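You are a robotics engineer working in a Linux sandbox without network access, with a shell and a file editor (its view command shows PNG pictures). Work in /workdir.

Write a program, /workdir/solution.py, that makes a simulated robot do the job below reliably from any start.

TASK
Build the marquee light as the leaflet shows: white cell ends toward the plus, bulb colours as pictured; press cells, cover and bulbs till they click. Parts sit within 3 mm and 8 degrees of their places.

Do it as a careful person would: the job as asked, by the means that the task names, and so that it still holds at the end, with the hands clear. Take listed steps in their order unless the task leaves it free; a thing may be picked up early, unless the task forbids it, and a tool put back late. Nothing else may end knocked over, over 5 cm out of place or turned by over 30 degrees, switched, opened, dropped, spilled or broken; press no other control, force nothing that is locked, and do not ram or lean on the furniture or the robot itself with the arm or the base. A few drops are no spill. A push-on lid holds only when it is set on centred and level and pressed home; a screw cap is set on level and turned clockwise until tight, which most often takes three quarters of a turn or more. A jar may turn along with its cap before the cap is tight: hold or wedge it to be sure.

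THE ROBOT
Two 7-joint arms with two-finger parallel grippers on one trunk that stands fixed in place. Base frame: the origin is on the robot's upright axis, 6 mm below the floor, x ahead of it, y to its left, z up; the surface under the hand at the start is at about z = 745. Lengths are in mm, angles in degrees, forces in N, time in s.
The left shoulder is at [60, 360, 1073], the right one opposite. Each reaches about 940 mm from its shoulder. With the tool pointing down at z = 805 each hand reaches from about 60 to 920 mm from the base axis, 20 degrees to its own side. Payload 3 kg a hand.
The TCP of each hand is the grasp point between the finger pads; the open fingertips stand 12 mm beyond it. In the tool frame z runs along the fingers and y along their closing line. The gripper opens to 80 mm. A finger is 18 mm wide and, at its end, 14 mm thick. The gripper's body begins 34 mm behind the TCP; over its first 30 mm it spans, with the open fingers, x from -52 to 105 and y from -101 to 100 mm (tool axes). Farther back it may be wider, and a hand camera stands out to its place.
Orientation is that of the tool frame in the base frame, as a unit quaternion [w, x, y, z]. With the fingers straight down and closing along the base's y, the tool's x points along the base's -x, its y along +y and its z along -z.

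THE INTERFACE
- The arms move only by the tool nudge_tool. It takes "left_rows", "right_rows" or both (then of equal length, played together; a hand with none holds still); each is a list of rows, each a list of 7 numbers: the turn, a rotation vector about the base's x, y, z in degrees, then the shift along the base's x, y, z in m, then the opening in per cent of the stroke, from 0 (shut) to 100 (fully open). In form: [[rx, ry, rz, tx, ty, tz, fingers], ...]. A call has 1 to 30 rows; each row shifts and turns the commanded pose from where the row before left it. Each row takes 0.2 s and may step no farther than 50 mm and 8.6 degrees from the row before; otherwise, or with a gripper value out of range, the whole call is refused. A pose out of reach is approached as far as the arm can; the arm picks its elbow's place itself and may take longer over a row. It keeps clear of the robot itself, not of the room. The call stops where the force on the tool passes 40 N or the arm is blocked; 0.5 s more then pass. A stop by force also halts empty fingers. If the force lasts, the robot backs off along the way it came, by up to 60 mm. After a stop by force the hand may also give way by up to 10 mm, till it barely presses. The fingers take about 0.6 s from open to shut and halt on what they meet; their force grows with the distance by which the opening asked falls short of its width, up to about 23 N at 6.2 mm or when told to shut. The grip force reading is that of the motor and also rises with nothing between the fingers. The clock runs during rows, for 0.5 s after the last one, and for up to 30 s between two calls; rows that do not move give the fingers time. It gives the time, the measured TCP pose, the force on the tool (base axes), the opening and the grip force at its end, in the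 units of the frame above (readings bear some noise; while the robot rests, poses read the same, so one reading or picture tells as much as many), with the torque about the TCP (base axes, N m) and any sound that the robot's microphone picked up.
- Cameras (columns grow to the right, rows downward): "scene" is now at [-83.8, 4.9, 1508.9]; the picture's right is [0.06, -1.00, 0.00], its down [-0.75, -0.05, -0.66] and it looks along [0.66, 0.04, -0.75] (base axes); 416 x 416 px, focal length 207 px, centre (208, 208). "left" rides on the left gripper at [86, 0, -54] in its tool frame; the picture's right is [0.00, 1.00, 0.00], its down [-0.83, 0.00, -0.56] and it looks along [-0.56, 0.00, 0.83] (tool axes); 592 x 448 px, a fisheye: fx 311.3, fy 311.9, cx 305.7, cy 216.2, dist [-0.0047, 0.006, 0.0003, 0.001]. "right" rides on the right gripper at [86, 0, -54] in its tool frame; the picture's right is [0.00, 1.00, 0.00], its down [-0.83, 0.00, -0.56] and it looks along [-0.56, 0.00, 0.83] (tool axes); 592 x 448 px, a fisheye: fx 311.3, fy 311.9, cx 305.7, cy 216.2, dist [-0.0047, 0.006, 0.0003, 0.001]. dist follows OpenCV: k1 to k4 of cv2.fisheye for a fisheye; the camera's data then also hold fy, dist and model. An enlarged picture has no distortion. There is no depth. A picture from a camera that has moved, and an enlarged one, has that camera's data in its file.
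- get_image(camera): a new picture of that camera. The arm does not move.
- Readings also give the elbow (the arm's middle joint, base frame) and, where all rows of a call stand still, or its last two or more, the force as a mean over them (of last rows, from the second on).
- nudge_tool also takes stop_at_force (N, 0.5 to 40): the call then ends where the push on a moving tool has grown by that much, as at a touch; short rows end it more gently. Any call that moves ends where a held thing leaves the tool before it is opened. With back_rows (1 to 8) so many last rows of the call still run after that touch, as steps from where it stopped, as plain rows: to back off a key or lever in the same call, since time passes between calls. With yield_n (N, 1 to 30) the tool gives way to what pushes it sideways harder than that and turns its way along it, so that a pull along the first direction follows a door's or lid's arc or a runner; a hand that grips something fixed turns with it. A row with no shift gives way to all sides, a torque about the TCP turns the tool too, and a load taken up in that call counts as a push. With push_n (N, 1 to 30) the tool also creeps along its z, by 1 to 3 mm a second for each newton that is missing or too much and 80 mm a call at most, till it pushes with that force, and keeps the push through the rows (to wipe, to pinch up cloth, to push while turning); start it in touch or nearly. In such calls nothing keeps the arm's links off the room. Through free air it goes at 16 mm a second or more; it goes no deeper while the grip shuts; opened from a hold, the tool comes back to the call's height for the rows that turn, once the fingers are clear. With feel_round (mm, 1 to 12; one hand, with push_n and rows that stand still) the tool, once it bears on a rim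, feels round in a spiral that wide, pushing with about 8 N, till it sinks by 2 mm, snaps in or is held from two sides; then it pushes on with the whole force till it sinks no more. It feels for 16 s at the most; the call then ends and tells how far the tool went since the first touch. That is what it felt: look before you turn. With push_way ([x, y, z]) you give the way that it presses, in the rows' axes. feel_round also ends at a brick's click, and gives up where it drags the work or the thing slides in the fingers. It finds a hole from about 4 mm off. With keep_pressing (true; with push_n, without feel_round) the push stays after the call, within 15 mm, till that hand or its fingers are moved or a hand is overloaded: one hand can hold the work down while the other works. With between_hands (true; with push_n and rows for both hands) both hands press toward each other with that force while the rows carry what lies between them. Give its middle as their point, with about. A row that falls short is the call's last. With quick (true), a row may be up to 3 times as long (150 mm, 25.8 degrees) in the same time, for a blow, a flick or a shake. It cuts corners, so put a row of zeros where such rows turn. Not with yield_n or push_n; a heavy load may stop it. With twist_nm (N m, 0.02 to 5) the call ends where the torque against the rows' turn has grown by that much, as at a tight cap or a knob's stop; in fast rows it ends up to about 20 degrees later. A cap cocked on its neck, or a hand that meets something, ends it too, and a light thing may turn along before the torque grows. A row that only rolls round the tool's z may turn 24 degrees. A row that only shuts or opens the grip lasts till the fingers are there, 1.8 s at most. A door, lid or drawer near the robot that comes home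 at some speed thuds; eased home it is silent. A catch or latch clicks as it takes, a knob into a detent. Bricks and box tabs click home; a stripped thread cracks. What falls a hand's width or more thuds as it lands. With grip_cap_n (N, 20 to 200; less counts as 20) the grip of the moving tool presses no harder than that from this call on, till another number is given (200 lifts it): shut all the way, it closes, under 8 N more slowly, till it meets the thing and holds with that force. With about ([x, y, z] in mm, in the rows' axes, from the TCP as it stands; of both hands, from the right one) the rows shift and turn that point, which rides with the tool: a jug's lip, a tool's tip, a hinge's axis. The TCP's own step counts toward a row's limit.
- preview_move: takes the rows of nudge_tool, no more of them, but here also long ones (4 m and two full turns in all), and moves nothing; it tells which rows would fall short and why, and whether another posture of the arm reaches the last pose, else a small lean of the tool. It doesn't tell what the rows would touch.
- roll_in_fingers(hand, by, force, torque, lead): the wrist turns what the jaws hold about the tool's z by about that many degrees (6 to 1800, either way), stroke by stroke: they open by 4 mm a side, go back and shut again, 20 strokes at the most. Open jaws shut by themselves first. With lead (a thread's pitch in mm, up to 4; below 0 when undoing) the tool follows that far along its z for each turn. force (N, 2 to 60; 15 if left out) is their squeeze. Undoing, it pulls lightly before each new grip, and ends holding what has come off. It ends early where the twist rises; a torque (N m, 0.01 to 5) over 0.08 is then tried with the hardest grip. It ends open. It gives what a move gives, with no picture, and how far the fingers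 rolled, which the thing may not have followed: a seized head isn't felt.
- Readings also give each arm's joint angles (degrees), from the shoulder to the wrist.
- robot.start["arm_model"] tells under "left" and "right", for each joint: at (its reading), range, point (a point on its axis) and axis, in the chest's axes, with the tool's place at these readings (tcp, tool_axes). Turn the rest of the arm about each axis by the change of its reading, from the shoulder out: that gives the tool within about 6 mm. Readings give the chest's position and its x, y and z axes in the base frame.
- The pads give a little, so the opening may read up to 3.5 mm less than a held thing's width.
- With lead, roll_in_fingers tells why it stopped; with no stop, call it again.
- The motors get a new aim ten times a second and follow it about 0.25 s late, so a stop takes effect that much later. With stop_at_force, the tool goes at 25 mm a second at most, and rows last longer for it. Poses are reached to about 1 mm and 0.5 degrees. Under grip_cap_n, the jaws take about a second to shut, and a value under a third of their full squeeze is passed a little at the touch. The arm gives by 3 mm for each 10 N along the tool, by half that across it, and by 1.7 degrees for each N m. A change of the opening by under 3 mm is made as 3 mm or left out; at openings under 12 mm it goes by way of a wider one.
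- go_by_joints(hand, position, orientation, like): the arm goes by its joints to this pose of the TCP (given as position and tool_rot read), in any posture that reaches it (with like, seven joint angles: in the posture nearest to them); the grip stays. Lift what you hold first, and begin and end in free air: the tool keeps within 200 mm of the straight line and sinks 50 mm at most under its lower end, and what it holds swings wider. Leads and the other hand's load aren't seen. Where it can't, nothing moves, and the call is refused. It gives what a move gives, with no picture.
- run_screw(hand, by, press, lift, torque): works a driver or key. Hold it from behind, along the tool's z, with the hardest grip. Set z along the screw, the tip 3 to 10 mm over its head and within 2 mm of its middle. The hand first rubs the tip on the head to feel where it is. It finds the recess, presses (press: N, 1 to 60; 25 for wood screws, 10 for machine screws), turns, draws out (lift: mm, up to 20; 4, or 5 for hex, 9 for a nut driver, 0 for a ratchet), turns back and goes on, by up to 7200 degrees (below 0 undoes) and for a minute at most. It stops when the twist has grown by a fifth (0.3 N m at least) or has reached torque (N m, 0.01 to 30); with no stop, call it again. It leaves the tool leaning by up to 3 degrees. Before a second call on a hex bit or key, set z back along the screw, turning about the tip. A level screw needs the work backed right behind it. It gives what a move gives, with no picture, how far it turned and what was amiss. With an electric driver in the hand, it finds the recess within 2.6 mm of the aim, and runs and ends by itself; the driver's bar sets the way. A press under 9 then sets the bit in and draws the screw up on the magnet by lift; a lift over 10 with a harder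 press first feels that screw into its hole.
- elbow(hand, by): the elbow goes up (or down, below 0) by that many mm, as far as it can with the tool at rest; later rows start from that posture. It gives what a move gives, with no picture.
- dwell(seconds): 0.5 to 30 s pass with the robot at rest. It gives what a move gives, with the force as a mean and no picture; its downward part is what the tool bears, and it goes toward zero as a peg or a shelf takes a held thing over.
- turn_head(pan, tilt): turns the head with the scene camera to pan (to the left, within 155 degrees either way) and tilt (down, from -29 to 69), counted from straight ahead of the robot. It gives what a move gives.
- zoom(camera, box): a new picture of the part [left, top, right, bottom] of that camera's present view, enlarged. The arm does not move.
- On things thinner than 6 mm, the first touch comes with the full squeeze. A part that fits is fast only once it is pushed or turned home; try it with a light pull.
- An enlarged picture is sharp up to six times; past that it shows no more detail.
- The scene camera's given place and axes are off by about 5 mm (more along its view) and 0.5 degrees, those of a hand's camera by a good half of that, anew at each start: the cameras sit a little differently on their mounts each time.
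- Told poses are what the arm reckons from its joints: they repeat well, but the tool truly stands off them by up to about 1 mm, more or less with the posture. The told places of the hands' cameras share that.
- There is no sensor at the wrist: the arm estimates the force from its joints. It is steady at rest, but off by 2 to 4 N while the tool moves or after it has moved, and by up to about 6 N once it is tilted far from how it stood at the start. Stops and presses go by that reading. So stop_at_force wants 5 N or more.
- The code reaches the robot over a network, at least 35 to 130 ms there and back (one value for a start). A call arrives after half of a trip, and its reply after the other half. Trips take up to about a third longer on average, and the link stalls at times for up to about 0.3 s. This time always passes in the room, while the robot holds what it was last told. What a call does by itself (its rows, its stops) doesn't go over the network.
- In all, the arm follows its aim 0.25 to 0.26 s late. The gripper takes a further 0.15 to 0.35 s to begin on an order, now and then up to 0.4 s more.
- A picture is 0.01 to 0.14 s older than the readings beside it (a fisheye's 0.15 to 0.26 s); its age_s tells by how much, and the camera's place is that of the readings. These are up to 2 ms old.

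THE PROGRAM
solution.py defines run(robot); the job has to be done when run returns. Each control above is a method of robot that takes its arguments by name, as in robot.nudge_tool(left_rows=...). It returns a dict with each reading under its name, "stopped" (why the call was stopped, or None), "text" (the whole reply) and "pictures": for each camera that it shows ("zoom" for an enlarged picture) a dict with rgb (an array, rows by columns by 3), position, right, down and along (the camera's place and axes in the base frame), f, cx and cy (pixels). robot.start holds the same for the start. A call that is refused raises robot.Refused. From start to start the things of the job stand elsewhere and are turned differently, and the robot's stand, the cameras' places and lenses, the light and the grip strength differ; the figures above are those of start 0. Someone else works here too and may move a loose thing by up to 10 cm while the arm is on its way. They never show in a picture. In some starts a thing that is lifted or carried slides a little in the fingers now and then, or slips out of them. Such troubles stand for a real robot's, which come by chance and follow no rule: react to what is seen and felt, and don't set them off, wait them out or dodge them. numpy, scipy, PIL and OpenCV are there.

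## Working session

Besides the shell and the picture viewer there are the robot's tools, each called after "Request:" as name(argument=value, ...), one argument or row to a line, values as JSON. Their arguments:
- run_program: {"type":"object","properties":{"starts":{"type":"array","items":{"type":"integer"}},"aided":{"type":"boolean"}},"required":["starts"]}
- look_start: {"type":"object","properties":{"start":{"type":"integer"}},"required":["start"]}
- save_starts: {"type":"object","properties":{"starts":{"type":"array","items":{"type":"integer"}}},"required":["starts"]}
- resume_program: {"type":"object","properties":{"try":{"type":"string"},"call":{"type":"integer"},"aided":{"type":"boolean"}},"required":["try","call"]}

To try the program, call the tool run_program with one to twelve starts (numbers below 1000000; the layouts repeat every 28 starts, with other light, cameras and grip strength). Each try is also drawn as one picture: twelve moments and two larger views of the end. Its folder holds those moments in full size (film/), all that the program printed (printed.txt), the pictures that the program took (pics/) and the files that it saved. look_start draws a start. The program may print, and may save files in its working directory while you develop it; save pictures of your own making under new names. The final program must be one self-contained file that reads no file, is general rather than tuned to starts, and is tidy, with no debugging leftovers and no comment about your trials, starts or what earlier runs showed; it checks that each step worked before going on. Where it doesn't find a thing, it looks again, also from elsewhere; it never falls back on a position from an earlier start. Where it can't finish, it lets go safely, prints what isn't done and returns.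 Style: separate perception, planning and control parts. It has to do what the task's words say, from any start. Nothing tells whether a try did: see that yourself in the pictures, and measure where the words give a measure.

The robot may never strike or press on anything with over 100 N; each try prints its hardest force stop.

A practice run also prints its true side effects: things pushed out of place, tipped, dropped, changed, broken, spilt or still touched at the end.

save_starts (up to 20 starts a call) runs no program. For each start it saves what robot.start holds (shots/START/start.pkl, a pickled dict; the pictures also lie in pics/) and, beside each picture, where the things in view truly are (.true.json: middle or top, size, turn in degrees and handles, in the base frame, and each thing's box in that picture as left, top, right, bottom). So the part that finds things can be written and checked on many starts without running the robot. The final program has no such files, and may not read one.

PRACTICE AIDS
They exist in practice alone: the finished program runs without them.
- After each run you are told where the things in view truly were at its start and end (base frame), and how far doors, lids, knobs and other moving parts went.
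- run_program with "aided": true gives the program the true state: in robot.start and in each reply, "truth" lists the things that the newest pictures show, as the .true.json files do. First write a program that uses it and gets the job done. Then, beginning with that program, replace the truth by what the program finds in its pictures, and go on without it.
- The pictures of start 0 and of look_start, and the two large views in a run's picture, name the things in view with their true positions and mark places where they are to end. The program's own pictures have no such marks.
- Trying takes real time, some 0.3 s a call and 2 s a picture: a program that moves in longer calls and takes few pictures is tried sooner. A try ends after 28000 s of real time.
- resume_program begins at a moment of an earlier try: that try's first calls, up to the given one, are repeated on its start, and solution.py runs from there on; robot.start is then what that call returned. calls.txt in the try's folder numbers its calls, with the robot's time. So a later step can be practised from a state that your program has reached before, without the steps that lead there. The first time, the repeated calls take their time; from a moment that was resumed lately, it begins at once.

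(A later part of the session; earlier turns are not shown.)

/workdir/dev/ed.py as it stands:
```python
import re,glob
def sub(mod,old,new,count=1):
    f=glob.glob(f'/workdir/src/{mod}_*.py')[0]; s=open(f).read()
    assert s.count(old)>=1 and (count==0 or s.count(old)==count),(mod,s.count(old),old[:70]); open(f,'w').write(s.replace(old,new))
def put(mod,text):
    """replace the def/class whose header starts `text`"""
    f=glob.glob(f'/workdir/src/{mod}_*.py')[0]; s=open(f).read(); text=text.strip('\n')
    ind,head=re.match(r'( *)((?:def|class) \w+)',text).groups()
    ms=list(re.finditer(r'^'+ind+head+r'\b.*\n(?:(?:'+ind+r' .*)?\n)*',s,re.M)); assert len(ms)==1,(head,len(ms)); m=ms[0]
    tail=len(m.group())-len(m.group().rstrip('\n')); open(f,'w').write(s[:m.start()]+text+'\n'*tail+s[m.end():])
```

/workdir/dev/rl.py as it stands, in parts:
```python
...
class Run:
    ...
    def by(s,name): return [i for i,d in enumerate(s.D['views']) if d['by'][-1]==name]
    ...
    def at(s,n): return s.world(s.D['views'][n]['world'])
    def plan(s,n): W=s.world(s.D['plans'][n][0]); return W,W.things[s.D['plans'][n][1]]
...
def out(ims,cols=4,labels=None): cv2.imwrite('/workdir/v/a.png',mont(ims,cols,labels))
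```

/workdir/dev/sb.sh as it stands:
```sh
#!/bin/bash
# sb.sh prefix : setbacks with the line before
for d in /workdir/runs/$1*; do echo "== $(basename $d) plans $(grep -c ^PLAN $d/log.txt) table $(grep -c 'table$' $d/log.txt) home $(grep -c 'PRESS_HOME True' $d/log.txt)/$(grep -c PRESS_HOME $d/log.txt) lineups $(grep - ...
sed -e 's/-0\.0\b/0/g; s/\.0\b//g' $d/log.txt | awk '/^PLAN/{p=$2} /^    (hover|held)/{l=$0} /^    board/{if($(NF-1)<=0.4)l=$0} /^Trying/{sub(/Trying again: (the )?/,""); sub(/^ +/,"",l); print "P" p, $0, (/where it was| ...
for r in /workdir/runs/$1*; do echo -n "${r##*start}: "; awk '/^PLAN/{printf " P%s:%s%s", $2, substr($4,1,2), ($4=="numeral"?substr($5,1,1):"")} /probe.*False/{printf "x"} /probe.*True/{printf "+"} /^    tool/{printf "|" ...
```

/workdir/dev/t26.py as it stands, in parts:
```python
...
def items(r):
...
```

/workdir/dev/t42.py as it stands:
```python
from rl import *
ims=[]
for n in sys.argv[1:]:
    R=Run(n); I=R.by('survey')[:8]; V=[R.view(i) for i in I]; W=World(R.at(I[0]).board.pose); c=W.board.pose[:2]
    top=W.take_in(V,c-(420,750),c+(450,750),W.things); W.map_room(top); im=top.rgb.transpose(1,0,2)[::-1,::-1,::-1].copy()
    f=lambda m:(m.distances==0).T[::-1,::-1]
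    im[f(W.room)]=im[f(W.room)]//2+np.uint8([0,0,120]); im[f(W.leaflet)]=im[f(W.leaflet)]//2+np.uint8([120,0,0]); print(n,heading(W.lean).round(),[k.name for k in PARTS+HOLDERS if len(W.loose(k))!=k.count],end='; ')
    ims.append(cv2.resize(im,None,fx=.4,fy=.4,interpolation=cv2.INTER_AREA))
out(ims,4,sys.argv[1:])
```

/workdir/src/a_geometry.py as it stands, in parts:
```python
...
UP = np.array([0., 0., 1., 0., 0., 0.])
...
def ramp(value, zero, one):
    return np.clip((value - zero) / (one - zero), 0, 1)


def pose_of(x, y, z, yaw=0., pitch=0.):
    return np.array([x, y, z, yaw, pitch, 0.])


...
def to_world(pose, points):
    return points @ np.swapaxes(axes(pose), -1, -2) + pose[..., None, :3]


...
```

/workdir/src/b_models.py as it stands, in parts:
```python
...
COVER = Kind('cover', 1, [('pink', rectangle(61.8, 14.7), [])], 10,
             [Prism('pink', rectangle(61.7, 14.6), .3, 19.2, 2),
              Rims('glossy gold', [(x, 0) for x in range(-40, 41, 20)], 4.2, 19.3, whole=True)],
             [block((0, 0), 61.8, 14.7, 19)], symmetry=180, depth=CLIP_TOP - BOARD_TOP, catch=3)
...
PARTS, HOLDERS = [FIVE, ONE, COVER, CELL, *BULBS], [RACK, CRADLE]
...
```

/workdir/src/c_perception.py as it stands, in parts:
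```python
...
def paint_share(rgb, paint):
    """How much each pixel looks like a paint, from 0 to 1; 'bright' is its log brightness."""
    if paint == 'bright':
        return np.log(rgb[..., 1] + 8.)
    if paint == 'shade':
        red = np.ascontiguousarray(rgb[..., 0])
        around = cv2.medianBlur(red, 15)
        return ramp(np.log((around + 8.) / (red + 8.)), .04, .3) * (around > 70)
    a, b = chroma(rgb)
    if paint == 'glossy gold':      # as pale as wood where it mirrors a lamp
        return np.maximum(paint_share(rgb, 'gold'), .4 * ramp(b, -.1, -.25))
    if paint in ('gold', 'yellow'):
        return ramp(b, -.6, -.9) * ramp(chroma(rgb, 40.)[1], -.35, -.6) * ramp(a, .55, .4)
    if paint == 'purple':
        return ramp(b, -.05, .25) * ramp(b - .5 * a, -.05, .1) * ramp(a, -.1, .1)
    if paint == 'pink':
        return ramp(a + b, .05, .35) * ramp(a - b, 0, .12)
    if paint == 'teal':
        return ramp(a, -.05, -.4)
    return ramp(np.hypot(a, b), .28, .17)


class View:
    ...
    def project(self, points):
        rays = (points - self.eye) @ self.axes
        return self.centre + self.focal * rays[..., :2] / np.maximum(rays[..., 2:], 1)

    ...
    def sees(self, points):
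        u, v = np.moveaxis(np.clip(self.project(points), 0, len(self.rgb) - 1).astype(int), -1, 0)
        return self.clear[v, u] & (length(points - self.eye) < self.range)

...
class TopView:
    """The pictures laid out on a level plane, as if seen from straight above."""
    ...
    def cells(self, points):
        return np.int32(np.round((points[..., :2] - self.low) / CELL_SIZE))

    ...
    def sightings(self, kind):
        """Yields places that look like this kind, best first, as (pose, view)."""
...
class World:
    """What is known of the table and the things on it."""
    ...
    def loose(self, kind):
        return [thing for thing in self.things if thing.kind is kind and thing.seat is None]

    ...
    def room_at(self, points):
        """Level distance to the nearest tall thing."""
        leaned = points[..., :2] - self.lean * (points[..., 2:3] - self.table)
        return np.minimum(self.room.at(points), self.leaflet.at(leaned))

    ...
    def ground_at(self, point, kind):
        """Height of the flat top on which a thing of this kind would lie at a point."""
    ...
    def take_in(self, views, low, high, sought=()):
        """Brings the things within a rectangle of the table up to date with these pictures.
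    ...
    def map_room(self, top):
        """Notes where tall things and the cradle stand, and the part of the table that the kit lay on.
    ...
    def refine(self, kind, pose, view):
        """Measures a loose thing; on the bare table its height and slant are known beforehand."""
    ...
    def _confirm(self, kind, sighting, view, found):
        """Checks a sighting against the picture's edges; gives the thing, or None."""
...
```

Request:
run_program(
  starts=[82,83,84,85,86,87,88,89,90,91,92,99],
)

```text
start 82: the program ran to its end; ended at 1541 s after 973 calls; force stops 0; side effects: none; picture: runs/029_start82/film.png
truly, at the start (base frame, mm): marquee board middle [632.0, 273.0, 762.0], turned -87.0 degrees; gold numeral one middle [477.0, 468.0, 753.0], turned -92.0 degrees; gold numeral five middle [683.0, 502.0, 753.0], turned -96.0 degrees; pink globe bulb middle [881.0, 41.0, 756.0], turned 160.0 degrees; yellow globe bulb middle [445.0, 288.0, 756.0], turned 17.0 degrees; teal globe bulb middle [772.0, -146.0, 756.0], turned 55.0 degrees; pink globe bulb middle [684.0, -174.0, 756.0], turned -1.0 degrees; yellow globe bulb middle [450.0, 69.0, 756.0], turned 162.0 degrees; teal globe bulb middle [729.0, 65.0, 768.0], turned -90.0 degrees; pink globe bulb middle [452.0, -43.0, 756.0], turned -84.0 degrees; yellow globe bulb middle [560.0, -31.0, 756.0], turned -115.0 degrees; teal globe bulb middle [471.0, 157.0, 756.0], turned 42.0 degrees; pink globe bulb middle [841.0, 89.0, 756.0], turned -21.0 degrees; yellow globe bulb middle [827.0, -30.0, 756.0], turned -93.0 degrees; teal globe bulb middle [805.0, 147.0, 756.0], turned -34.0 degrees; light cell middle [506.0, 93.0, 756.0], turned 98.0 degrees
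truly, at the end (base frame, mm): marquee board middle [630.0, 273.0, 762.0], turned -87.0 degrees; gold numeral one middle [647.0, 357.0, 769.0], turned -87.0 degrees; gold numeral five middle [654.0, 225.0, 769.0], turned -86.0 degrees; pink globe bulb middle [582.0, 342.0, 782.0], turned -3.0 degrees; yellow globe bulb middle [594.0, 211.0, 782.0], turned -76.0 degrees; teal globe bulb middle [598.0, 258.0, 782.0], turned 175.0 degrees; pink globe bulb middle [717.0, 264.0, 782.0], turned 20.0 degrees; yellow globe bulb middle [669.0, 347.0, 782.0], turned -4.0 degrees; teal globe bulb middle [671.0, 213.0, 782.0], turned -45.0 degrees; pink globe bulb middle [633.0, 188.0, 782.0], turned -93.0 degrees; yellow globe bulb middle [721.0, 190.0, 782.0], turned 63.0 degrees; teal globe bulb middle [625.0, 345.0, 782.0], turned -14.0 degrees; pink globe bulb middle [712.0, 350.0, 782.0], turned 87.0 degrees; yellow globe bulb middle [665.0, 260.0, 782.0], turned -9.0 degrees; teal globe bulb middle [719.0, 227.0, 782.0], turned 81.0 degrees; light cell middle [539.0, 297.0, 770.0], turned -88.0 degrees

start 83: the program ran to its end; ended at 1230 s after 842 calls; force stops 0; side effects: none; picture: runs/029_start83/film.png
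truly, at the start (base frame, mm): marquee board middle [552.0, 334.0, 762.0], turned 104.0 degrees; gold numeral one middle [444.0, 793.0, 753.0], turned 91.0 degrees; gold numeral five middle [625.0, 662.0, 753.0], turned -142.0 degrees; pink globe bulb middle [533.0, 41.0, 756.0], turned -150.0 degrees; yellow globe bulb middle [729.0, 358.0, 756.0], turned -66.0 degrees; teal globe bulb middle [823.0, 38.0, 756.0], turned -26.0 degrees; pink globe bulb middle [608.0, 9.0, 756.0], turned -80.0 degrees; yellow globe bulb middle [488.0, -44.0, 756.0], turned -52.0 degrees; teal globe bulb middle [528.0, -20.0, 756.0], turned 133.0 degrees; pink globe bulb middle [406.0, 288.0, 756.0], turned 77.0 degrees; yellow globe bulb middle [709.0, -40.0, 756.0], turned -69.0 degrees; teal globe bulb middle [735.0, 270.0, 756.0], turned 47.0 degrees; pink globe bulb middle [784.0, 300.0, 756.0], turned -54.0 degrees; yellow globe bulb middle [677.0, 441.0, 756.0], turned -148.0 degrees; teal globe bulb middle [757.0, 424.0, 756.0], turned -35.0 degrees; light cell middle [510.0, 156.0, 758.0], turned 24.0 degrees
truly, at the end (base frame, mm): marquee board middle [550.0, 335.0, 762.0], turned 104.0 degrees; gold numeral one middle [549.0, 249.0, 769.0], turned 104.0 degrees; gold numeral five middle [518.0, 377.0, 769.0], turned 104.0 degrees; pink globe bulb middle [463.0, 328.0, 782.0], turned 116.0 degrees; yellow globe bulb middle [446.0, 400.0, 782.0], turned 115.0 degrees; teal globe bulb middle [500.0, 387.0, 782.0], turned 51.0 degrees; pink globe bulb middle [533.0, 418.0, 782.0], turned 3.0 degrees; yellow globe bulb middle [514.0, 342.0, 782.0], turned -137.0 degrees; teal globe bulb middle [568.0, 265.0, 782.0], turned 176.0 degrees; pink globe bulb middle [483.0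, 245.0, 782.0], turned 129.0 degrees; yellow globe bulb middle [575.0, 402.0, 782.0], turned 19.0 degrees; teal globe bulb middle [455.0, 364.0, 782.0], turned -96.0 degrees; pink globe bulb middle [610.0, 275.0, 782.0], turned 151.0 degrees; yellow globe bulb middle [525.0, 255.0, 782.0], turned -20.0 degrees; teal globe bulb middle [579.0, 356.0, 782.0], turned -91.0 degrees; light cell middle [631.0, 384.0, 770.0], turned 103.0 degrees

start 84: the program ran to its end; ended at 1587 s after 1000 calls; force stops 0; side effects: none; picture: runs/029_start84/film.png
truly, at the start (base frame, mm): marquee board middle [729.0, 98.0, 764.0], turned -6.0 degrees; gold numeral one middle [646.0, 433.0, 755.0], turned -164.0 degrees; gold numeral five middle [779.0, 312.0, 755.0], turned -12.0 degrees; pink globe bulb middle [840.0, -155.0, 758.0], turned -166.0 degrees; yellow globe bulb middle [787.0, -144.0, 758.0], turned 126.0 degrees; teal globe bulb middle [641.0, -310.0, 758.0], turned 11.0 degrees; pink globe bulb middle [689.0, -349.0, 758.0], turned -104.0 degrees; yellow globe bulb middle [805.0, -220.0, 758.0], turned -22.0 degrees; teal globe bulb middle [539.0, -323.0, 758.0], turned -71.0 degrees; pink globe bulb middle [563.0, -61.0, 758.0], turned -98.0 degrees; yellow globe bulb middle [814.0, -331.0, 758.0], turned 125.0 degrees; teal globe bulb middle [563.0, 127.0, 758.0], turned -22.0 degrees; pink globe bulb middle [465.0, -314.0, 758.0], turned -64.0 degrees; yellow globe bulb middle [524.0, 76.0, 758.0], turned -81.0 degrees; teal globe bulb middle [540.0, -253.0, 758.0], turned -10.0 degrees; light cell middle [423.0, -13.0, 756.0], turned 70.0 degrees
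truly, at the end (base frame, mm): marquee board middle [724.0, 99.0, 764.0], turned -6.0 degrees; gold numeral one middle [644.0, 129.0, 771.0], turned -7.0 degrees; gold numeral five middle [775.0, 114.0, 771.0], turned -7.0 degrees; pink globe bulb middle [748.0, 183.0, 784.0], turned 78.0 degrees; yellow globe bulb middle [779.0, 52.0, 784.0], turned -145.0 degrees; teal globe bulb middle [790.0, 128.0, 784.0], turned 146.0 degrees; pink globe bulb middle [808.0, 87.0, 784.0], turned -137.0 degrees; yellow globe bulb middle [743.0, 131.0, 784.0], turned 174.0 degrees; teal globe bulb middle [734.0, 64.0, 784.0], turned 164.0 degrees; pink globe bulb middle [662.0, 192.0, 784.0], turned -179.0 degrees; yellow globe bulb middle [821.0, 174.0, 784.0], turned 125.0 degrees; teal globe bulb middle [653.0, 106.0, 784.0], turned -131.0 degrees; pink globe bulb middle [648.0, 63.0, 784.0], turned 53.0 degrees; yellow globe bulb middle [657.0, 149.0, 784.0], turned -143.0 degrees; teal globe bulb middle [785.0, 178.0, 784.0], turned 148.0 degrees; light cell middle [685.0, 12.0, 772.0], turned -6.0 degrees

start 85: the program ran to its end; ended at 1505 s after 938 calls; force stops 0; side effects: none; picture: runs/029_start85/film.png
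truly, at the start (base frame, mm): marquee board middle [729.0, 44.0, 751.0], turned 75.0 degrees; gold numeral one middle [853.0, 403.0, 742.0], turned 68.0 degrees; gold numeral five middle [752.0, 267.0, 742.0], turned 87.0 degrees; pink globe bulb middle [870.0, -266.0, 745.0], turned 38.0 degrees; yellow globe bulb middle [460.0, -72.0, 745.0], turned -91.0 degrees; teal globe bulb middle [799.0, -304.0, 745.0], turned -36.0 degrees; pink globe bulb middle [683.0, -179.0, 757.0], turned -104.0 degrees; yellow globe bulb middle [423.0, -197.0, 745.0], turned -138.0 degrees; teal globe bulb middle [868.0, -56.0, 745.0], turned 42.0 degrees; pink globe bulb middle [446.0, -139.0, 745.0], turned -46.0 degrees; yellow globe bulb middle [412.0, -261.0, 745.0], turned -98.0 degrees; teal globe bulb middle [652.0, -393.0, 745.0], turned -100.0 degrees; pink globe bulb middle [703.0, -353.0, 745.0], turned -177.0 degrees; yellow globe bulb middle [826.0, -161.0, 745.0], turned 142.0 degrees; teal globe bulb middle [610.0, -348.0, 745.0], turned -56.0 degrees; light cell middle [544.0, -44.0, 743.0], turned -31.0 degrees
truly, at the end (base frame, mm): marquee board middle [693.0, 70.0, 751.0], turned 85.0 degrees; gold numeral one middle [665.0, -10.0, 758.0], turned 85.0 degrees; gold numeral five middle [677.0, 121.0, 758.0], turned 85.0 degrees; pink globe bulb middle [703.0, 154.0, 771.0], turned -168.0 degrees; yellow globe bulb middle [615.0, 165.0, 771.0], turned 140.0 degrees; teal globe bulb middle [612.0, 128.0, 771.0], turned -120.0 degrees; pink globe bulb middle [601.0, 6.0, 771.0], turned 12.0 degrees; yellow globe bulb middle [661.0, 88.0, 771.0], turned 86.0 degrees; teal globe bulb middle [688.0, -2.0, 771.0], turned 134.0 degrees; pink globe bulb middle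 [731.0, -6.0, 771.0], turned 134.0 degrees; yellow globe bulb middle [739.0, 126.0, 771.0], turned -172.0 degrees; teal globe bulb middle [727.0, 80.0, 771.0], turned -163.0 degrees; pink globe bulb middle [609.0, 91.0, 771.0], turned -164.0 degrees; yellow globe bulb middle [644.0, 2.0, 771.0], turned 128.0 degrees; teal globe bulb middle [662.0, 135.0, 771.0], turned -136.0 degrees; light cell middle [785.0, 91.0, 759.0], turned 85.0 degrees

start 86: the program ran to its end; ended at 1322 s after 849 calls; force stops 0; side effects: none; picture: runs/029_start86/film.png
truly, at the start (base frame, mm): marquee board middle [649.0, 193.0, 749.0], turned 87.0 degrees; gold numeral one middle [641.0, 558.0, 740.0], turned -91.0 degrees; gold numeral five middle [568.0, 418.0, 740.0], turned 81.0 degrees; pink globe bulb middle [693.0, -256.0, 744.0], turned 174.0 degrees; yellow globe bulb middle [800.0, 116.0, 744.0], turned 154.0 degrees; teal globe bulb middle [532.0, -151.0, 744.0], turned 100.0 degrees; pink globe bulb middle [636.0, -234.0, 744.0], turned 37.0 degrees; yellow globe bulb middle [913.0, -99.0, 744.0], turned -3.0 degrees; teal globe bulb middle [410.0, -92.0, 744.0], turned 87.0 degrees; pink globe bulb middle [844.0, -193.0, 744.0], turned 28.0 degrees; yellow globe bulb middle [448.0, 35.0, 744.0], turned -158.0 degrees; teal globe bulb middle [466.0, -172.0, 744.0], turned 11.0 degrees; pink globe bulb middle [783.0, -174.0, 744.0], turned 15.0 degrees; yellow globe bulb middle [787.0, 26.0, 744.0], turned 47.0 degrees; teal globe bulb middle [472.0, 101.0, 744.0], turned -138.0 degrees; light cell middle [827.0, -112.0, 742.0], turned -50.0 degrees
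truly, at the end (base frame, mm): marquee board middle [647.0, 192.0, 749.0], turned 87.0 degrees; gold numeral one middle [622.0, 110.0, 756.0], turned 87.0 degrees; gold numeral five middle [629.0, 242.0, 756.0], turned 87.0 degrees; pink globe bulb middle [654.0, 277.0, 770.0], turned -111.0 degrees; yellow globe bulb middle [601.0, 122.0, 770.0], turned 130.0 degrees; teal globe bulb middle [645.0, 120.0, 770.0], turned 165.0 degrees; pink globe bulb middle [688.0, 118.0, 770.0], turned 135.0 degrees; yellow globe bulb middle [690.0, 250.0, 770.0], turned -139.0 degrees; teal globe bulb middle [613.0, 256.0, 770.0], turned -123.0 degrees; pink globe bulb middle [562.0, 210.0, 770.0], turned -168.0 degrees; yellow globe bulb middle [614.0, 209.0, 770.0], turned 77.0 degrees; teal globe bulb middle [681.0, 204.0, 770.0], turned 87.0 degrees; pink globe bulb middle [558.0, 124.0, 770.0], turned 148.0 degrees; yellow globe bulb middle [565.0, 284.0, 770.0], turned 87.0 degrees; teal globe bulb middle [564.0, 247.0, 770.0], turned -110.0 degrees; light cell middle [738.0, 217.0, 758.0], turned 88.0 degrees

start 87: the program ran to its end; ended at 1446 s after 861 calls; force stops 0; side effects: none; picture: runs/029_start87/film.png
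truly, at the start (base frame, mm): marquee board middle [597.0, 289.0, 746.0], turned -86.0 degrees; gold numeral one middle [641.0, 756.0, 737.0], turned -121.0 degrees; gold numeral five middle [638.0, 542.0, 737.0], turned 64.0 degrees; pink globe bulb middle [494.0, -24.0, 740.0], turned 172.0 degrees; yellow globe bulb middle [828.0, 24.0, 740.0], turned -3.0 degrees; teal globe bulb middle [711.0, -138.0, 740.0], turned 16.0 degrees; pink globe bulb middle [549.0, -156.0, 740.0], turned 105.0 degrees; yellow globe bulb middle [445.0, -65.0, 740.0], turned -63.0 degrees; teal globe bulb middle [762.0, 130.0, 740.0], turned 18.0 degrees; pink globe bulb middle [422.0, 52.0, 740.0], turned -41.0 degrees; yellow globe bulb middle [770.0, 80.0, 740.0], turned 126.0 degrees; teal globe bulb middle [686.0, -217.0, 740.0], turned -12.0 degrees; pink globe bulb middle [512.0, -89.0, 740.0], turned -43.0 degrees; yellow globe bulb middle [567.0, -66.0, 740.0], turned -54.0 degrees; teal globe bulb middle [770.0, 224.0, 740.0], turned 146.0 degrees; light cell middle [633.0, -135.0, 738.0], turned -179.0 degrees
truly, at the end (base frame, mm): marquee board middle [595.0, 289.0, 746.0], turned -87.0 degrees; gold numeral one middle [611.0, 373.0, 753.0], turned -87.0 degrees; gold numeral five middle [618.0, 241.0, 753.0], turned -87.0 degrees; pink globe bulb middle [547.0, 358.0, 766.0], turned 25.0 degrees; yellow globe bulb middle [634.0, 363.0, 766.0], turned -11.0 degrees; teal globe bulb middle [635.0, 229.0, 766.0], turned 56.0 degrees; pink globe bulb middle [681.0, 279.0, 766.0], turned 32.0 degrees; yellow globe bulb middle [630.0, 276.0, 766.0], turned -147.0 degrees; teal globe bulb middle [683.0, 242.0, 766.0], turned 81.0 degrees; pink globe bulb middle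 [597.0, 204.0, 766.0], turned -88.0 degrees; yellow globe bulb middle [558.0, 227.0, 766.0], turned -165.0 degrees; teal globe bulb middle [563.0, 274.0, 766.0], turned 29.0 degrees; pink globe bulb middle [677.0, 365.0, 766.0], turned 83.0 degrees; yellow globe bulb middle [685.0, 205.0, 766.0], turned -38.0 degrees; teal globe bulb middle [590.0, 361.0, 766.0], turned 2.0 degrees; light cell middle [503.0, 313.0, 754.0], turned -87.0 degrees

start 88: the program ran to its end; ended at 1367 s after 856 calls; force stops 0; side effects: none; picture: runs/029_start88/film.png
truly, at the start (base frame, mm): marquee board middle [568.0, 494.0, 757.0], turned -60.0 degrees; gold numeral one middle [584.0, 868.0, 748.0], turned -145.0 degrees; gold numeral five middle [346.0, 676.0, 748.0], turned -99.0 degrees; pink globe bulb middle [785.0, 420.0, 752.0], turned 146.0 degrees; yellow globe bulb middle [398.0, 454.0, 752.0], turned 79.0 degrees; teal globe bulb middle [499.0, 211.0, 752.0], turned -132.0 degrees; pink globe bulb middle [960.0, 383.0, 752.0], turned -168.0 degrees; yellow globe bulb middle [747.0, 512.0, 752.0], turned 95.0 degrees; teal globe bulb middle [678.0, 610.0, 752.0], turned -159.0 degrees; pink globe bulb middle [658.0, 175.0, 752.0], turned 29.0 degrees; yellow globe bulb middle [860.0, 332.0, 752.0], turned 33.0 degrees; teal globe bulb middle [850.0, 94.0, 752.0], turned -85.0 degrees; pink globe bulb middle [919.0, 222.0, 752.0], turned 44.0 degrees; yellow globe bulb middle [448.0, 384.0, 752.0], turned 83.0 degrees; teal globe bulb middle [656.0, 105.0, 752.0], turned -169.0 degrees; light cell middle [465.0, 265.0, 749.0], turned 122.0 degrees
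truly, at the end (base frame, mm): marquee board middle [567.0, 493.0, 757.0], turned -60.0 degrees; gold numeral one middle [543.0, 575.0, 764.0], turned -60.0 degrees; gold numeral five middle [609.0, 461.0, 764.0], turned -60.0 degrees; pink globe bulb middle [605.0, 599.0, 778.0], turned 126.0 degrees; yellow globe bulb middle [685.0, 461.0, 778.0], turned -1.0 degrees; teal globe bulb middle [667.0, 492.0, 778.0], turned 108.0 degrees; pink globe bulb middle [648.0, 524.0, 778.0], turned -13.0 degrees; yellow globe bulb middle [604.0, 497.0, 778.0], turned 11.0 degrees; teal globe bulb middle [530.0, 555.0, 778.0], turned 2.0 degrees; pink globe bulb middle [492.0, 533.0, 778.0], turned 11.0 degrees; yellow globe bulb middle [562.0, 421.0, 778.0], turned 0.0 degrees; teal globe bulb middle [545.0, 465.0, 778.0], turned 53.0 degrees; pink globe bulb middle [607.0, 419.0, 778.0], turned 5.0 degrees; yellow globe bulb middle [568.0, 577.0, 778.0], turned 12.0 degrees; teal globe bulb middle [630.0, 458.0, 778.0], turned 86.0 degrees; light cell middle [474.0, 473.0, 765.0], turned -60.0 degrees

start 89: the program ran to its end; ended at 1311 s after 860 calls; force stops 0; side effects: none; picture: runs/029_start89/film.png
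truly, at the start (base frame, mm): marquee board middle [559.0, 341.0, 754.0], turned -152.0 degrees; gold numeral one middle [514.0, 713.0, 745.0], turned 165.0 degrees; gold numeral five middle [698.0, 677.0, 745.0], turned -148.0 degrees; pink globe bulb middle [848.0, 204.0, 748.0], turned -16.0 degrees; yellow globe bulb middle [792.0, 405.0, 749.0], turned 171.0 degrees; teal globe bulb middle [494.0, 114.0, 748.0], turned -172.0 degrees; pink globe bulb middle [723.0, 145.0, 761.0], turned -75.0 degrees; yellow globe bulb middle [734.0, -44.0, 748.0], turned 152.0 degrees; teal globe bulb middle [564.0, 48.0, 748.0], turned 113.0 degrees; pink globe bulb middle [789.0, -20.0, 749.0], turned -20.0 degrees; yellow globe bulb middle [613.0, -91.0, 749.0], turned -59.0 degrees; teal globe bulb middle [751.0, 312.0, 749.0], turned -165.0 degrees; pink globe bulb middle [825.0, 273.0, 749.0], turned -38.0 degrees; yellow globe bulb middle [627.0, 67.0, 749.0], turned -11.0 degrees; teal globe bulb middle [828.0, 340.0, 749.0], turned -165.0 degrees; light cell middle [612.0, -12.0, 746.0], turned -116.0 degrees
truly, at the end (base frame, mm): marquee board middle [557.0, 341.0, 754.0], turned -152.0 degrees; gold numeral one middle [640.0, 362.0, 761.0], turned -152.0 degrees; gold numeral five middle [523.0, 300.0, 761.0], turned -152.0 degrees; pink globe bulb middle [585.0, 259.0, 775.0], turned -140.0 degrees; yellow globe bulb middle [641.0, 337.0, 775.0], turned 84.0 degrees; teal globe bulb middle [620.0, 376.0, 775.0], turned 94.0 degrees; pink globe bulb middle [600.0, 414.0, 775.0], turned -174.0 degrees; yellow globe bulb middle [486.0, 349.0, 775.0], turned -111.0 degrees; teal globe bulb middle [530.0, 364.0, 775.0], turned -133.0 degrees; pink globe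 bulb middle [661.0, 299.0, 775.0], turned 74.0 degrees; yellow globe bulb middle [560.0, 304.0, 775.0], turned -133.0 degrees; teal globe bulb middle [552.0, 242.0, 775.0], turned -124.0 degrees; pink globe bulb middle [481.0, 304.0, 775.0], turned -42.0 degrees; yellow globe bulb middle [520.0, 224.0, 775.0], turned -153.0 degrees; teal globe bulb middle [519.0, 280.0, 775.0], turned -2.0 degrees; light cell middle [489.0, 407.0, 762.0], turned -152.0 degrees

start 90: the program ran to its end; ended at 1367 s after 833 calls; force stops 0; side effects: none; picture: runs/029_start90/film.png
truly, at the start (base frame, mm): marquee board middle [591.0, 363.0, 756.0], turned -77.0 degrees; gold numeral one middle [449.0, 816.0, 747.0], turned -142.0 degrees; gold numeral five middle [583.0, 621.0, 747.0], turned -94.0 degrees; pink globe bulb middle [800.0, 208.0, 751.0], turned 129.0 degrees; yellow globe bulb middle [760.0, 371.0, 751.0], turned -4.0 degrees; teal globe bulb middle [773.0, -34.0, 751.0], turned 22.0 degrees; pink globe bulb middle [494.0, -51.0, 750.0], turned -132.0 degrees; yellow globe bulb middle [578.0, -93.0, 751.0], turned -115.0 degrees; teal globe bulb middle [702.0, 225.0, 751.0], turned 61.0 degrees; pink globe bulb middle [433.0, 208.0, 751.0], turned -155.0 degrees; yellow globe bulb middle [463.0, 142.0, 751.0], turned -32.0 degrees; teal globe bulb middle [801.0, 314.0, 751.0], turned 87.0 degrees; pink globe bulb middle [638.0, -111.0, 751.0], turned -130.0 degrees; yellow globe bulb middle [741.0, -113.0, 751.0], turned 82.0 degrees; teal globe bulb middle [827.0, 56.0, 751.0], turned -127.0 degrees; light cell middle [397.0, 429.0, 748.0], turned -89.0 degrees
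truly, at the end (base frame, mm): marquee board middle [589.0, 363.0, 756.0], turned -77.0 degrees; gold numeral one middle [592.0, 448.0, 763.0], turned -77.0 degrees; gold numeral five middle [621.0, 320.0, 763.0], turned -78.0 degrees; pink globe bulb middle [657.0, 452.0, 777.0], turned -43.0 degrees; yellow globe bulb middle [615.0, 443.0, 777.0], turned -17.0 degrees; teal globe bulb middle [560.0, 343.0, 777.0], turned 35.0 degrees; pink globe bulb middle [676.0, 368.0, 777.0], turned 29.0 degrees; yellow globe bulb middle [692.0, 296.0, 777.0], turned -19.0 degrees; teal globe bulb middle [573.0, 433.0, 777.0], turned -17.0 degrees; pink globe bulb middle [531.0, 424.0, 777.0], turned 37.0 degrees; yellow globe bulb middle [563.0, 296.0, 777.0], turned -149.0 degrees; teal globe bulb middle [684.0, 332.0, 777.0], turned 67.0 degrees; pink globe bulb middle [605.0, 280.0, 777.0], turned -16.0 degrees; yellow globe bulb middle [626.0, 356.0, 777.0], turned 0.0 degrees; teal globe bulb middle [639.0, 310.0, 777.0], turned 72.0 degrees; light cell middle [495.0, 372.0, 765.0], turned -77.0 degrees

start 91: the program ran to its end; ended at 1650 s after 1052 calls; force stops 0; side effects: none; picture: runs/029_start91/film.png
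truly, at the start (base frame, mm): marquee board middle [778.0, 139.0, 758.0], turned 175.0 degrees; gold numeral one middle [665.0, 499.0, 749.0], turned -36.0 degrees; gold numeral five middle [881.0, 373.0, 749.0], turned -5.0 degrees; pink globe bulb middle [769.0, -301.0, 752.0], turned 116.0 degrees; yellow globe bulb middle [691.0, -327.0, 752.0], turned -59.0 degrees; teal globe bulb middle [782.0, -175.0, 764.0], turned -96.0 degrees; pink globe bulb middle [504.0, -157.0, 752.0], turned 73.0 degrees; yellow globe bulb middle [887.0, -202.0, 752.0], turned -107.0 degrees; teal globe bulb middle [896.0, -122.0, 752.0], turned 97.0 degrees; pink globe bulb middle [582.0, 99.0, 752.0], turned 177.0 degrees; yellow globe bulb middle [511.0, -254.0, 752.0], turned 78.0 degrees; teal globe bulb middle [642.0, -301.0, 752.0], turned -82.0 degrees; pink globe bulb middle [522.0, -107.0, 752.0], turned -14.0 degrees; yellow globe bulb middle [701.0, -5.0, 752.0], turned -24.0 degrees; teal globe bulb middle [557.0, -175.0, 752.0], turned -8.0 degrees; light cell middle [590.0, 5.0, 750.0], turned 50.0 degrees
truly, at the end (base frame, mm): marquee board middle [736.0, 147.0, 758.0], turned 177.0 degrees; gold numeral one middle [817.0, 121.0, 765.0], turned 177.0 degrees; gold numeral five middle [686.0, 128.0, 765.0], turned 177.0 degrees; pink globe bulb middle [651.0, 154.0, 778.0], turned 174.0 degrees; yellow globe bulb middle [679.0, 190.0, 778.0], turned -156.0 degrees; teal globe bulb middle [681.0, 64.0, 778.0], turned 82.0 degrees; pink globe bulb middle [810.0, 187.0, 778.0], turned -118.0 degrees; yellow globe bulb middle [644.0, 66.0, 778.0], turned 165.0 degrees; teal globe bulb middle [808.0, 144.0, 778.0], turned 88.0 degrees; pink globe bulb middle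 [803.0, 57.0, 778.0], turned -172.0 degrees; yellow globe bulb middle [719.0, 114.0, 778.0], turned -171.0 degrees; teal globe bulb middle [724.0, 180.0, 778.0], turned -148.0 degrees; pink globe bulb middle [717.0, 62.0, 778.0], turned -171.0 degrees; yellow globe bulb middle [806.0, 100.0, 778.0], turned 116.0 degrees; teal globe bulb middle [672.0, 113.0, 778.0], turned 135.0 degrees; light cell middle [770.0, 235.0, 766.0], turned 177.0 degrees

start 92: the program ran to its end; ended at 1411 s after 897 calls; force stops 0; side effects: none; picture: runs/029_start92/film.png
truly, at the start (base frame, mm): marquee board middle [666.0, 202.0, 760.0], turned 11.0 degrees; gold numeral one middle [613.0, 651.0, 751.0], turned 75.0 degrees; gold numeral five middle [495.0, 407.0, 751.0], turned 87.0 degrees; pink globe bulb middle [593.0, -282.0, 754.0], turned -53.0 degrees; yellow globe bulb middle [606.0, 10.0, 766.0], turned -86.0 degrees; teal globe bulb middle [608.0, -189.0, 754.0], turned 50.0 degrees; pink globe bulb middle [412.0, 7.0, 754.0], turned 142.0 degrees; yellow globe bulb middle [460.0, -148.0, 754.0], turned 56.0 degrees; teal globe bulb middle [883.0, -188.0, 754.0], turned -136.0 degrees; pink globe bulb middle [609.0, -37.0, 766.0], turned -86.0 degrees; yellow globe bulb middle [825.0, -26.0, 754.0], turned -148.0 degrees; teal globe bulb middle [425.0, -54.0, 754.0], turned 68.0 degrees; pink globe bulb middle [800.0, -84.0, 754.0], turned -38.0 degrees; yellow globe bulb middle [730.0, -215.0, 754.0], turned -85.0 degrees; teal globe bulb middle [441.0, 51.0, 754.0], turned -5.0 degrees; light cell middle [495.0, 50.0, 752.0], turned -79.0 degrees
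truly, at the end (base frame, mm): marquee board middle [664.0, 201.0, 760.0], turned 11.0 degrees; gold numeral one middle [579.0, 206.0, 767.0], turned 11.0 degrees; gold numeral five middle [708.0, 232.0, 767.0], turned 11.0 degrees; pink globe bulb middle [748.0, 215.0, 780.0], turned 79.0 degrees; yellow globe bulb middle [585.0, 229.0, 780.0], turned -32.0 degrees; teal globe bulb middle [683.0, 171.0, 780.0], turned -127.0 degrees; pink globe bulb middle [661.0, 288.0, 780.0], turned 23.0 degrees; yellow globe bulb middle [672.0, 237.0, 780.0], turned 23.0 degrees; teal globe bulb middle [718.0, 249.0, 780.0], turned 161.0 degrees; pink globe bulb middle [577.0, 272.0, 780.0], turned -119.0 degrees; yellow globe bulb middle [734.0, 303.0, 780.0], turned 23.0 degrees; teal globe bulb middle [697.0, 295.0, 780.0], turned 23.0 degrees; pink globe bulb middle [602.0, 144.0, 780.0], turned 150.0 degrees; yellow globe bulb middle [730.0, 173.0, 780.0], turned -121.0 degrees; teal globe bulb middle [594.0, 186.0, 780.0], turned -101.0 degrees; light cell middle [653.0, 107.0, 768.0], turned 11.0 degrees

start 99: the program ran to its end; ended at 1320 s after 830 calls; force stops 0; side effects: none; picture: runs/029_start99/film.png
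truly, at the start (base frame, mm): marquee board middle [576.0, 135.0, 763.0], turned -94.0 degrees; gold numeral one middle [591.0, 463.0, 754.0], turned -59.0 degrees; gold numeral five middle [837.0, 274.0, 754.0], turned 84.0 degrees; pink globe bulb middle [503.0, -217.0, 757.0], turned 178.0 degrees; yellow globe bulb middle [841.0, 52.0, 757.0], turned -53.0 degrees; teal globe bulb middle [889.0, 72.0, 757.0], turned -70.0 degrees; pink globe bulb middle [751.0, 35.0, 757.0], turned -122.0 degrees; yellow globe bulb middle [648.0, -291.0, 757.0], turned 169.0 degrees; teal globe bulb middle [753.0, -32.0, 757.0], turned 164.0 degrees; pink globe bulb middle [484.0, -53.0, 757.0], turned 86.0 degrees; yellow globe bulb middle [571.0, -200.0, 757.0], turned -160.0 degrees; teal globe bulb middle [775.0, 144.0, 757.0], turned -80.0 degrees; pink globe bulb middle [592.0, -35.0, 757.0], turned -28.0 degrees; yellow globe bulb middle [856.0, -21.0, 757.0], turned -47.0 degrees; teal globe bulb middle [586.0, -262.0, 757.0], turned -74.0 degrees; light cell middle [590.0, -320.0, 755.0], turned -122.0 degrees
truly, at the end (base frame, mm): marquee board middle [574.0, 135.0, 763.0], turned -94.0 degrees; gold numeral one middle [602.0, 217.0, 770.0], turned -94.0 degrees; gold numeral five middle [592.0, 85.0, 770.0], turned -95.0 degrees; pink globe bulb middle [659.0, 115.0, 783.0], turned -149.0 degrees; yellow globe bulb middle [622.0, 204.0, 783.0], turned -40.0 degrees; teal globe bulb middle [607.0, 71.0, 783.0], turned 55.0 degrees; pink globe bulb middle [565.0, 51.0, 783.0], turned -170.0 degrees; yellow globe bulb middle [530.0, 79.0, 783.0], turned -78.0 degrees; teal globe bulb middle [579.0, 207.0, 783.0], turned -17.0 degrees; pink globe bulb middle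 [665.0, 201.0, 783.0], turned -16.0 degrees; yellow globe bulb middle [607.0, 118.0, 783.0], turned -95.0 degrees; teal globe bulb middle [656.0, 78.0, 783.0], turned 58.0 degrees; pink globe bulb middle [536.0, 210.0, 783.0], turned 168.0 degrees; yellow globe bulb middle [653.0, 41.0, 783.0], turned 37.0 degrees; teal globe bulb middle [540.0, 125.0, 783.0], turned -82.0 degrees; light cell middle [487.0, 171.0, 771.0], turned -94.0 degrees
```

```bash
cd /workdir; dev/sb.sh 029
```

```text
== 029_start82 plans 22 table 5 home 3/3 lineups 17 missed 1 daring 0
SURVEY 63.6 {'cover': 0}
SURVEY 277.7 {'cover': 0}
SURVEY 310.4 {'cover': 0}
All parts are in their places.
END sim 1541 real 1949 cpu 118
== 029_start83 plans 20 table 3 home 4/4 lineups 17 missed 1 daring 0
All parts are in their places.
END sim 1230 real 1619 cpu 83
== 029_start84 plans 22 table 4 home 4/4 lineups 17 missed 0 daring 0
P1 cell is not where it was hover v20 [0 0 0 0 0 0] 0.00
All parts are in their places.
END sim 1587 real 1959 cpu 88
== 029_start85 plans 20 table 2 home 2/2 lineups 17 missed 1 daring 0
SHIFT board left [728.8 44.4 735.4 75.3 0 0] [696.6 68.2 735.4 84.3 0 0] 14.6
P1 fingers missed the cell 
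All parts are in their places.
END sim 1505 real 1823 cpu 86
== 029_start86 plans 20 table 2 home 2/2 lineups 17 missed 0 daring 0
P0 cell is not where it was hover v18 [0 0 0 0 0 0] 0.00
All parts are in their places.
END sim 1322 real 1668 cpu 81
== 029_start87 plans 21 table 3 home 1/1 lineups 17 missed 0 daring 0
P4 numeral one is not where it was hover v42 [0.3 1.2 0 -3.7 0 0] 0.05
All parts are in their places.
END sim 1446 real 1788 cpu 89
== 029_start88 plans 25 table 5 home 1/1 lineups 17 missed 1 daring 1
P4    ! 308.2 None  the held thing left the tool; the commanded  [577.5 858.8 813.3] [-0.8 2 -0.1] 25.2
P4 stopped in row 4 (left hand): the held thing left the tool; the commanded pose is now the measured one 
P4 numeral one slipped out 
All parts are in their places.
END sim 1367 real 1678 cpu 93
== 029_start89 plans 22 table 4 home 1/1 lineups 17 missed 0 daring 0
P5 numeral one has shifted in the fingers held v48 [0.2 1.3 3.2] [1.1 -0.9 1.8] 0.35 w 34.7
P5    ! 376.4 None  the force on the tool changed by as much as  [495.9 504.5 760] [-1 0.7 -1.1] 34.7
All parts are in their places.
END sim 1311 real 1639 cpu 82
== 029_start90 plans 23 table 6 home 0/0 lineups 17 missed 1 daring 0
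All parts are in their places.
END sim 1367 real 1647 cpu 89
== 029_start91 plans 23 table 6 home 5/5 lineups 17 missed 0 daring 0
SHIFT board left [778 138.2 741.3 174.9 0 0] [738.6 145.1 741.3 174.9 0 0] 2.8
All parts are in their places.
END sim 1650 real 2085 cpu 98
== 029_start92 plans 20 table 3 home 3/3 lineups 17 missed 1 daring 0
All parts are in their places.
END sim 1411 real 1797 cpu 76
== 029_start99 plans 20 table 3 home 2/2 lineups 17 missed 0 daring 0
P0    ! 166.9 None  the force on the tool changed by as much as  [484 114.1 798.3] [0.6 -0.7 0.6] 0
All parts are in their places.
END sim 1320 real 1614 cpu 87
82: P7:pi|x+ 83: P10:pi|x+ 84: 85: P7:pi|x+ 86: 87: 88: P12:pi|x+ 89: 90: P7:pi|x+ 91: 92: P19:te|x+ 99: 
```

```bash
cd /workdir/dev; grep -E '^(SURVEY|PLAN [0-4] )' ../runs/029_start82/log.txt | cut -c1-170; cat > t56.py <<'E'
from rl import *
R=Run('029_start82'); n=[i for i in range(len(R.D['plans'])) if R.plan(i)[1].kind is COVER][0]; W,th=R.plan(n); I=R.by('survey'); ims=[]
for k in range(0,len(I),8):
    V=[R.view(i) for i in I[k:k+8]]; W=R.at(I[k+7]+1); c=W.board.pose[:2]; top=TopView(V,c-(420,750),c+(450,750),W.table+11)
    for pose,view in top.sightings(COVER):
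        t=W._confirm(COVER,pose,view,[]); print(k,view.n,pose.round(),W.ground_at(pose[:3],COVER).round(),t and t.pose.round(1),W.refine(COVER,th.pose,view))
    u,v=top.cells(th.pose); ims.append(cv2.resize(top.rgb[v-70:v+70,u-70:u+70,::-1],(350,350),interpolation=cv2.INTER_CUBIC))
out(ims,4)
E
python t56.py
```

```text
SURVEY 63.6 {'cover': 0}
PLAN 0 96.4 cell [617.9 118.3 753.2 173.9 -0.0 -0.0] left c=13.0 r=608 [0.0 0.0 0.0 90.0 0.0 5.5 0.0] -> [454.3 219.2 760.4 150.0 -0.0 -0.0] table
PLAN 1 135.1 cell [463.7 213.9 753.3 59.6 -0.0 0.0] left c=3.4 r=429 [0.0 0.0 0.0 0.0 0.0 5.5 1.0] -> [543.1 239.2 776.8 -86.9 -0.0 -0.0] [28.9 -90.2]
PLAN 2 183.7 cell [506.4 92.9 753.4 97.7 0.0 -0.0] left c=3.4 r=520 [0.0 0.0 0.0 180.0 0.0 5.5 1.0] -> [539.9 297.1 776.3 93.0 0.0 -0.0] [-28.9 -90.2]
SURVEY 277.7 {'cover': 0}
SURVEY 310.4 {'cover': 0}
SURVEY 345.9 {}
PLAN 3 361.1 cover [493.2 -119.4 746.3 145.3 -0.0 0.0] left c=1.9 r=646 [0.0 0.0 10.0 180.0 0.0 5.5 1.0] -> [541.6 268.4 779.6 92.9 0.0 -0.0] [0.0 -90.2]
PLAN 4 427.2 numeral five [661.0 512.0 747.0 263.8 0.0 -0.0] left c=0.0 r=639 [30.4 30.4 7.0 135.0 0.0 5.5 1.0] -> [663.8 202.7 776.6 47.9 -0.0 -0.0] [42.0 -1.0]
16 44 [984. 830. 757. 129.   0.   0.] 746.0 None (array([ 493.24, -119.38,  746.31,  145.34,   -0.  ,    0.  ]), 0.0)
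24 55 [ 492. -118.  757.  144.    0.    0.] 746.0 [ 492.7 -119.2  746.4  145.3   -0.    -0. ] (array([ 492.65, -119.17,  746.3 ,  145.32,   -0.  ,   -0.  ]), np.float64(0.912826797385621))
24 55 [ 528. -144.  757.  144.    0.    0.] 746.0 [ 525.9 -142.2  746.4  145.4   -0.     0. ] (array([ 492.65, -119.17,  746.3 ,  145.32,   -0.  ,   -0.  ]), np.float64(0.912826797385621))
```

View /workdir/v/a.png

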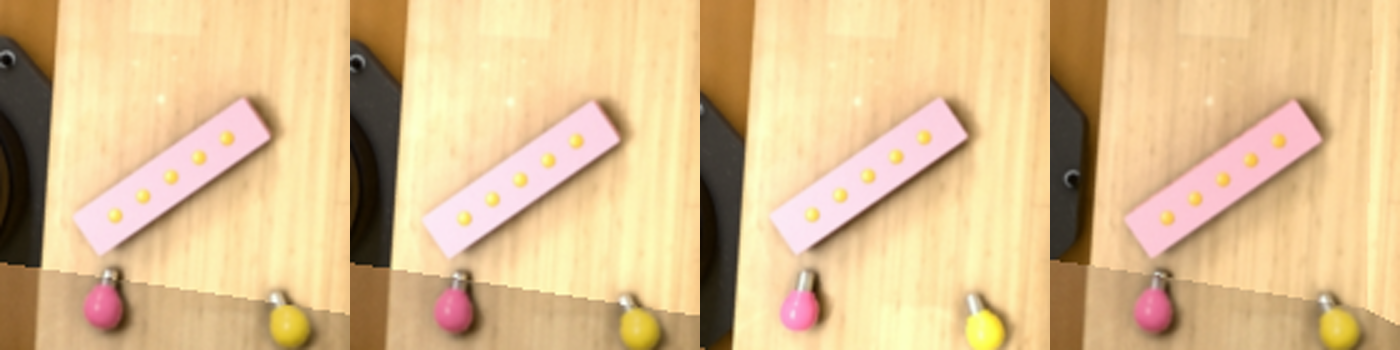

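```bash
cd /workdir/dev; cat > t57.py <<'E'
from rl import *
R=Run('029_start82'); I=R.by('survey'); cov=pose_of(493.2,-119.4,746.3,145.3); P=to_world(cov,np.array([(x,9,19.) for x in (-50,0,50)]+[(0,50,0)]))
for i in I:
    v=R.view(i)
    if v.sees(P).all(): uv=v.project(P).astype(int); print(i,v.rgb[uv[:,1],uv[:,0]].tolist(),R.D['views'][i]['gains'].round(2),v.rgb.mean().round())
L=[]
for d in sorted(glob.glob('/workdir/runs/02[3459]_*')):
    R=Run(d.split('/')[-1])
    for i,e in enumerate(R.D['views']):
        im=cv2.imdecode(e['pic']['rgb'],cv2.IMREAD_REDUCED_COLOR_8); L.append((np.percentile(im[...,1][(im[...,0].astype(int)-im[...,2])>30],75) if ((im[...,0].astype(int)-im[...,2])>30).mean()>.2 else 0,d[-11:],i,e['by'][0]))
L.sort(reverse=True); seen={}
for l in L:
    if l[0]>205: seen.setdefault((l[1],l[3]),[]).append((int(l[0]),l[2]))
for k,v in seen.items(): print(k,len(v),v[:2])
E
python t57.py
```

```text
12 [[234, 168, 187], [232, 170, 184], [229, 168, 188], [213, 178, 138]] [1.02 1.   0.96] 114.0
15 [[255, 212, 235], [255, 218, 238], [255, 227, 247], [255, 229, 179]] [0.99 1.   0.96] 173.0
36 [[226, 162, 181], [227, 164, 180], [231, 169, 185], [209, 174, 134]] [1.02 1.   0.96] 112.0
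39 [[255, 216, 241], [255, 226, 249], [255, 232, 254], [253, 237, 190]] [0.99 1.   0.96] 177.0
41 [[255, 212, 235], [255, 221, 245], [254, 231, 253], [253, 225, 178]] [0.99 1.   0.96] 176.0
52 [[228, 161, 182], [230, 167, 183], [230, 168, 184], [206, 174, 133]] [1.02 1.   0.96] 110.0
55 [[253, 191, 213], [253, 193, 217], [253, 201, 224], [249, 207, 160]] [0.99 1.   0.96] 155.0
('024_start17', 'line_up') 5 [(230, 24), (217, 124)]
('029_start82', 'advance') 6 [(229, 39), (228, 41)]
('023_start11', 'advance') 2 [(227, 111), (206, 98)]
('029_start82', 'get_bearings') 3 [(223, 15), (219, 0)]
('023_start11', 'line_up') 4 [(222, 27), (213, 23)]
('029_start99', 'line_up') 1 [(218, 120)]
('/023_start5', 'advance') 2 [(217, 25), (207, 72)]
('029_start99', 'advance') 1 [(215, 48)]
('025_start81', 'line_up') 1 [(214, 97)]
('025_start78', 'line_up') 5 [(214, 113), (209, 83)]
('023_start11', 'get_bearings') 1 [(214, 6)]
('029_start99', 'get_bearings') 1 [(213, 12)]
('029_start82', 'line_up') 4 [(213, 108), (210, 94)]
('025_start56', 'line_up') 1 [(213, 136)]
('025_start70', 'advance') 3 [(212, 81), (209, 32)]
('025_start81', 'get_bearings') 1 [(211, 13)]
('025_start81', 'take') 1 [(210, 94)]
('023_start30', 'line_up') 1 [(210, 59)]
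('025_start70', 'line_up') 2 [(209, 54), (208, 42)]
('029_start89', 'take') 1 [(207, 58)]
('023_start10', 'line_up') 1 [(207, 27)]
('/023_start9', 'take') 1 [(207, 101)]
('025_start81', 'advance') 1 [(206, 38)]
('/023_start8', 'line_up') 1 [(206, 91)]
```

```bash
cd /workdir/dev; cat > t58.py <<'E'
from rl import *
for d in sorted(glob.glob('/workdir/runs/'+sys.argv[1]+'_*')):
    n=d.split('/')[-1]; R=Run(n); I=R.by('survey')[:8]; V=[R.view(i) for i in I]; W=World(R.at(I[0]).board.pose); c=W.board.pose[:2]
    top=W.take_in(V,c-(420,750),c+(450,750),W.things); W.map_room(top); D=R.D['room']
    odd={k.name:len(W.loose(k)) for k in PARTS+HOLDERS if len(W.loose(k))!=k.count}
    near=min((W.room_at(t.pose[:3]+0*UP[:3]) for t in W.things),key=float)
    old=(~D['room']).sum()+(~D['leaflet']).sum(); new=(W.room.distances==0).sum()+(W.leaflet.distances==0).sum()
    if odd or near<25 or abs(new/old-1)>.04: print(n,odd,'nearest tall %.0f'%near,'%.2f'%(new/old))
E
python - <<'E'
from ed import *
sub('c','''    if paint == 'pink':
        return ramp(a + b, .05, .35) * ramp(a - b, 0, .12)
''','''    if paint == 'pink':             # a pale lilac where the picture is overexposed
        pale = ramp(rgb[..., 1], 175., 235.)
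        return ramp((a + b) * (1 + 1.5 * pale), .05, .35) * np.maximum(ramp(a - b, 0, .12), pale)
''')
E
python t56.py | cut -c1-120; (python t58.py '02[34]' > /tmp/a.txt &  python t58.py '02[59]'; wait; cat /tmp/a.txt)
```

```text
0 15 [ 492. -119.  757.  144.    0.    0.] 746.0 [ 492.2 -119.6  746.2  145.3    0.    -0. ] (array([ 492.2 , -119.62,  
0 15 [ 528. -144.  757.  144.    0.    0.] 746.0 None (array([ 492.2 , -119.62,  746.36,  145.3 ,    0.  ,    0.  ]), np
8 39 [ 492. -118.  757.  144.    0.    0.] 746.0 [ 491.8 -119.1  746.5  145.3    0.    -0. ] (array([ 491.75, -119.04,  
16 41 [ 489. -120.  757.  144.    0.    0.] 746.0 [ 490.2 -120.5  746.3  145.3   -0.     0. ] (array([ 490.17, -120.47, 
16 44 [984. 830. 757. 129.   0.   0.] 746.0 None (array([ 493.24, -119.38,  746.31,  145.34,   -0.  ,    0.  ]), 0.0)
24 55 [ 492. -118.  757.  144.    0.    0.] 746.0 [ 492.6 -119.2  746.4  145.3   -0.    -0. ] (array([ 492.63, -119.22, 
24 55 [ 528. -144.  757.  144.    0.    0.] 746.0 [ 525.6 -142.1  746.4  145.4    0.    -0. ] (array([ 492.63, -119.22, 
24 55 [456. -93. 757. 144.   0.   0.] 746.0 None (array([ 492.63, -119.22,  746.32,  145.29,   -0.  ,   -0.  ]), np.floa
029_start82 {} nearest tall 41 1.25
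029_start87 {} nearest tall 50 1.05
029_start88 {} nearest tall 57 1.05
023_start9 {} nearest tall 53 1.04
024_start20 {} nearest tall 68 0.94
024_start21 {} nearest tall 70 0.96
```

```bash
cd /workdir/dev; python t42.py 029_start82 029_start88 024_start20
```

```text
029_start82 1.0 []; 029_start88 32.0 []; 024_start20 -16.0 []; 
```

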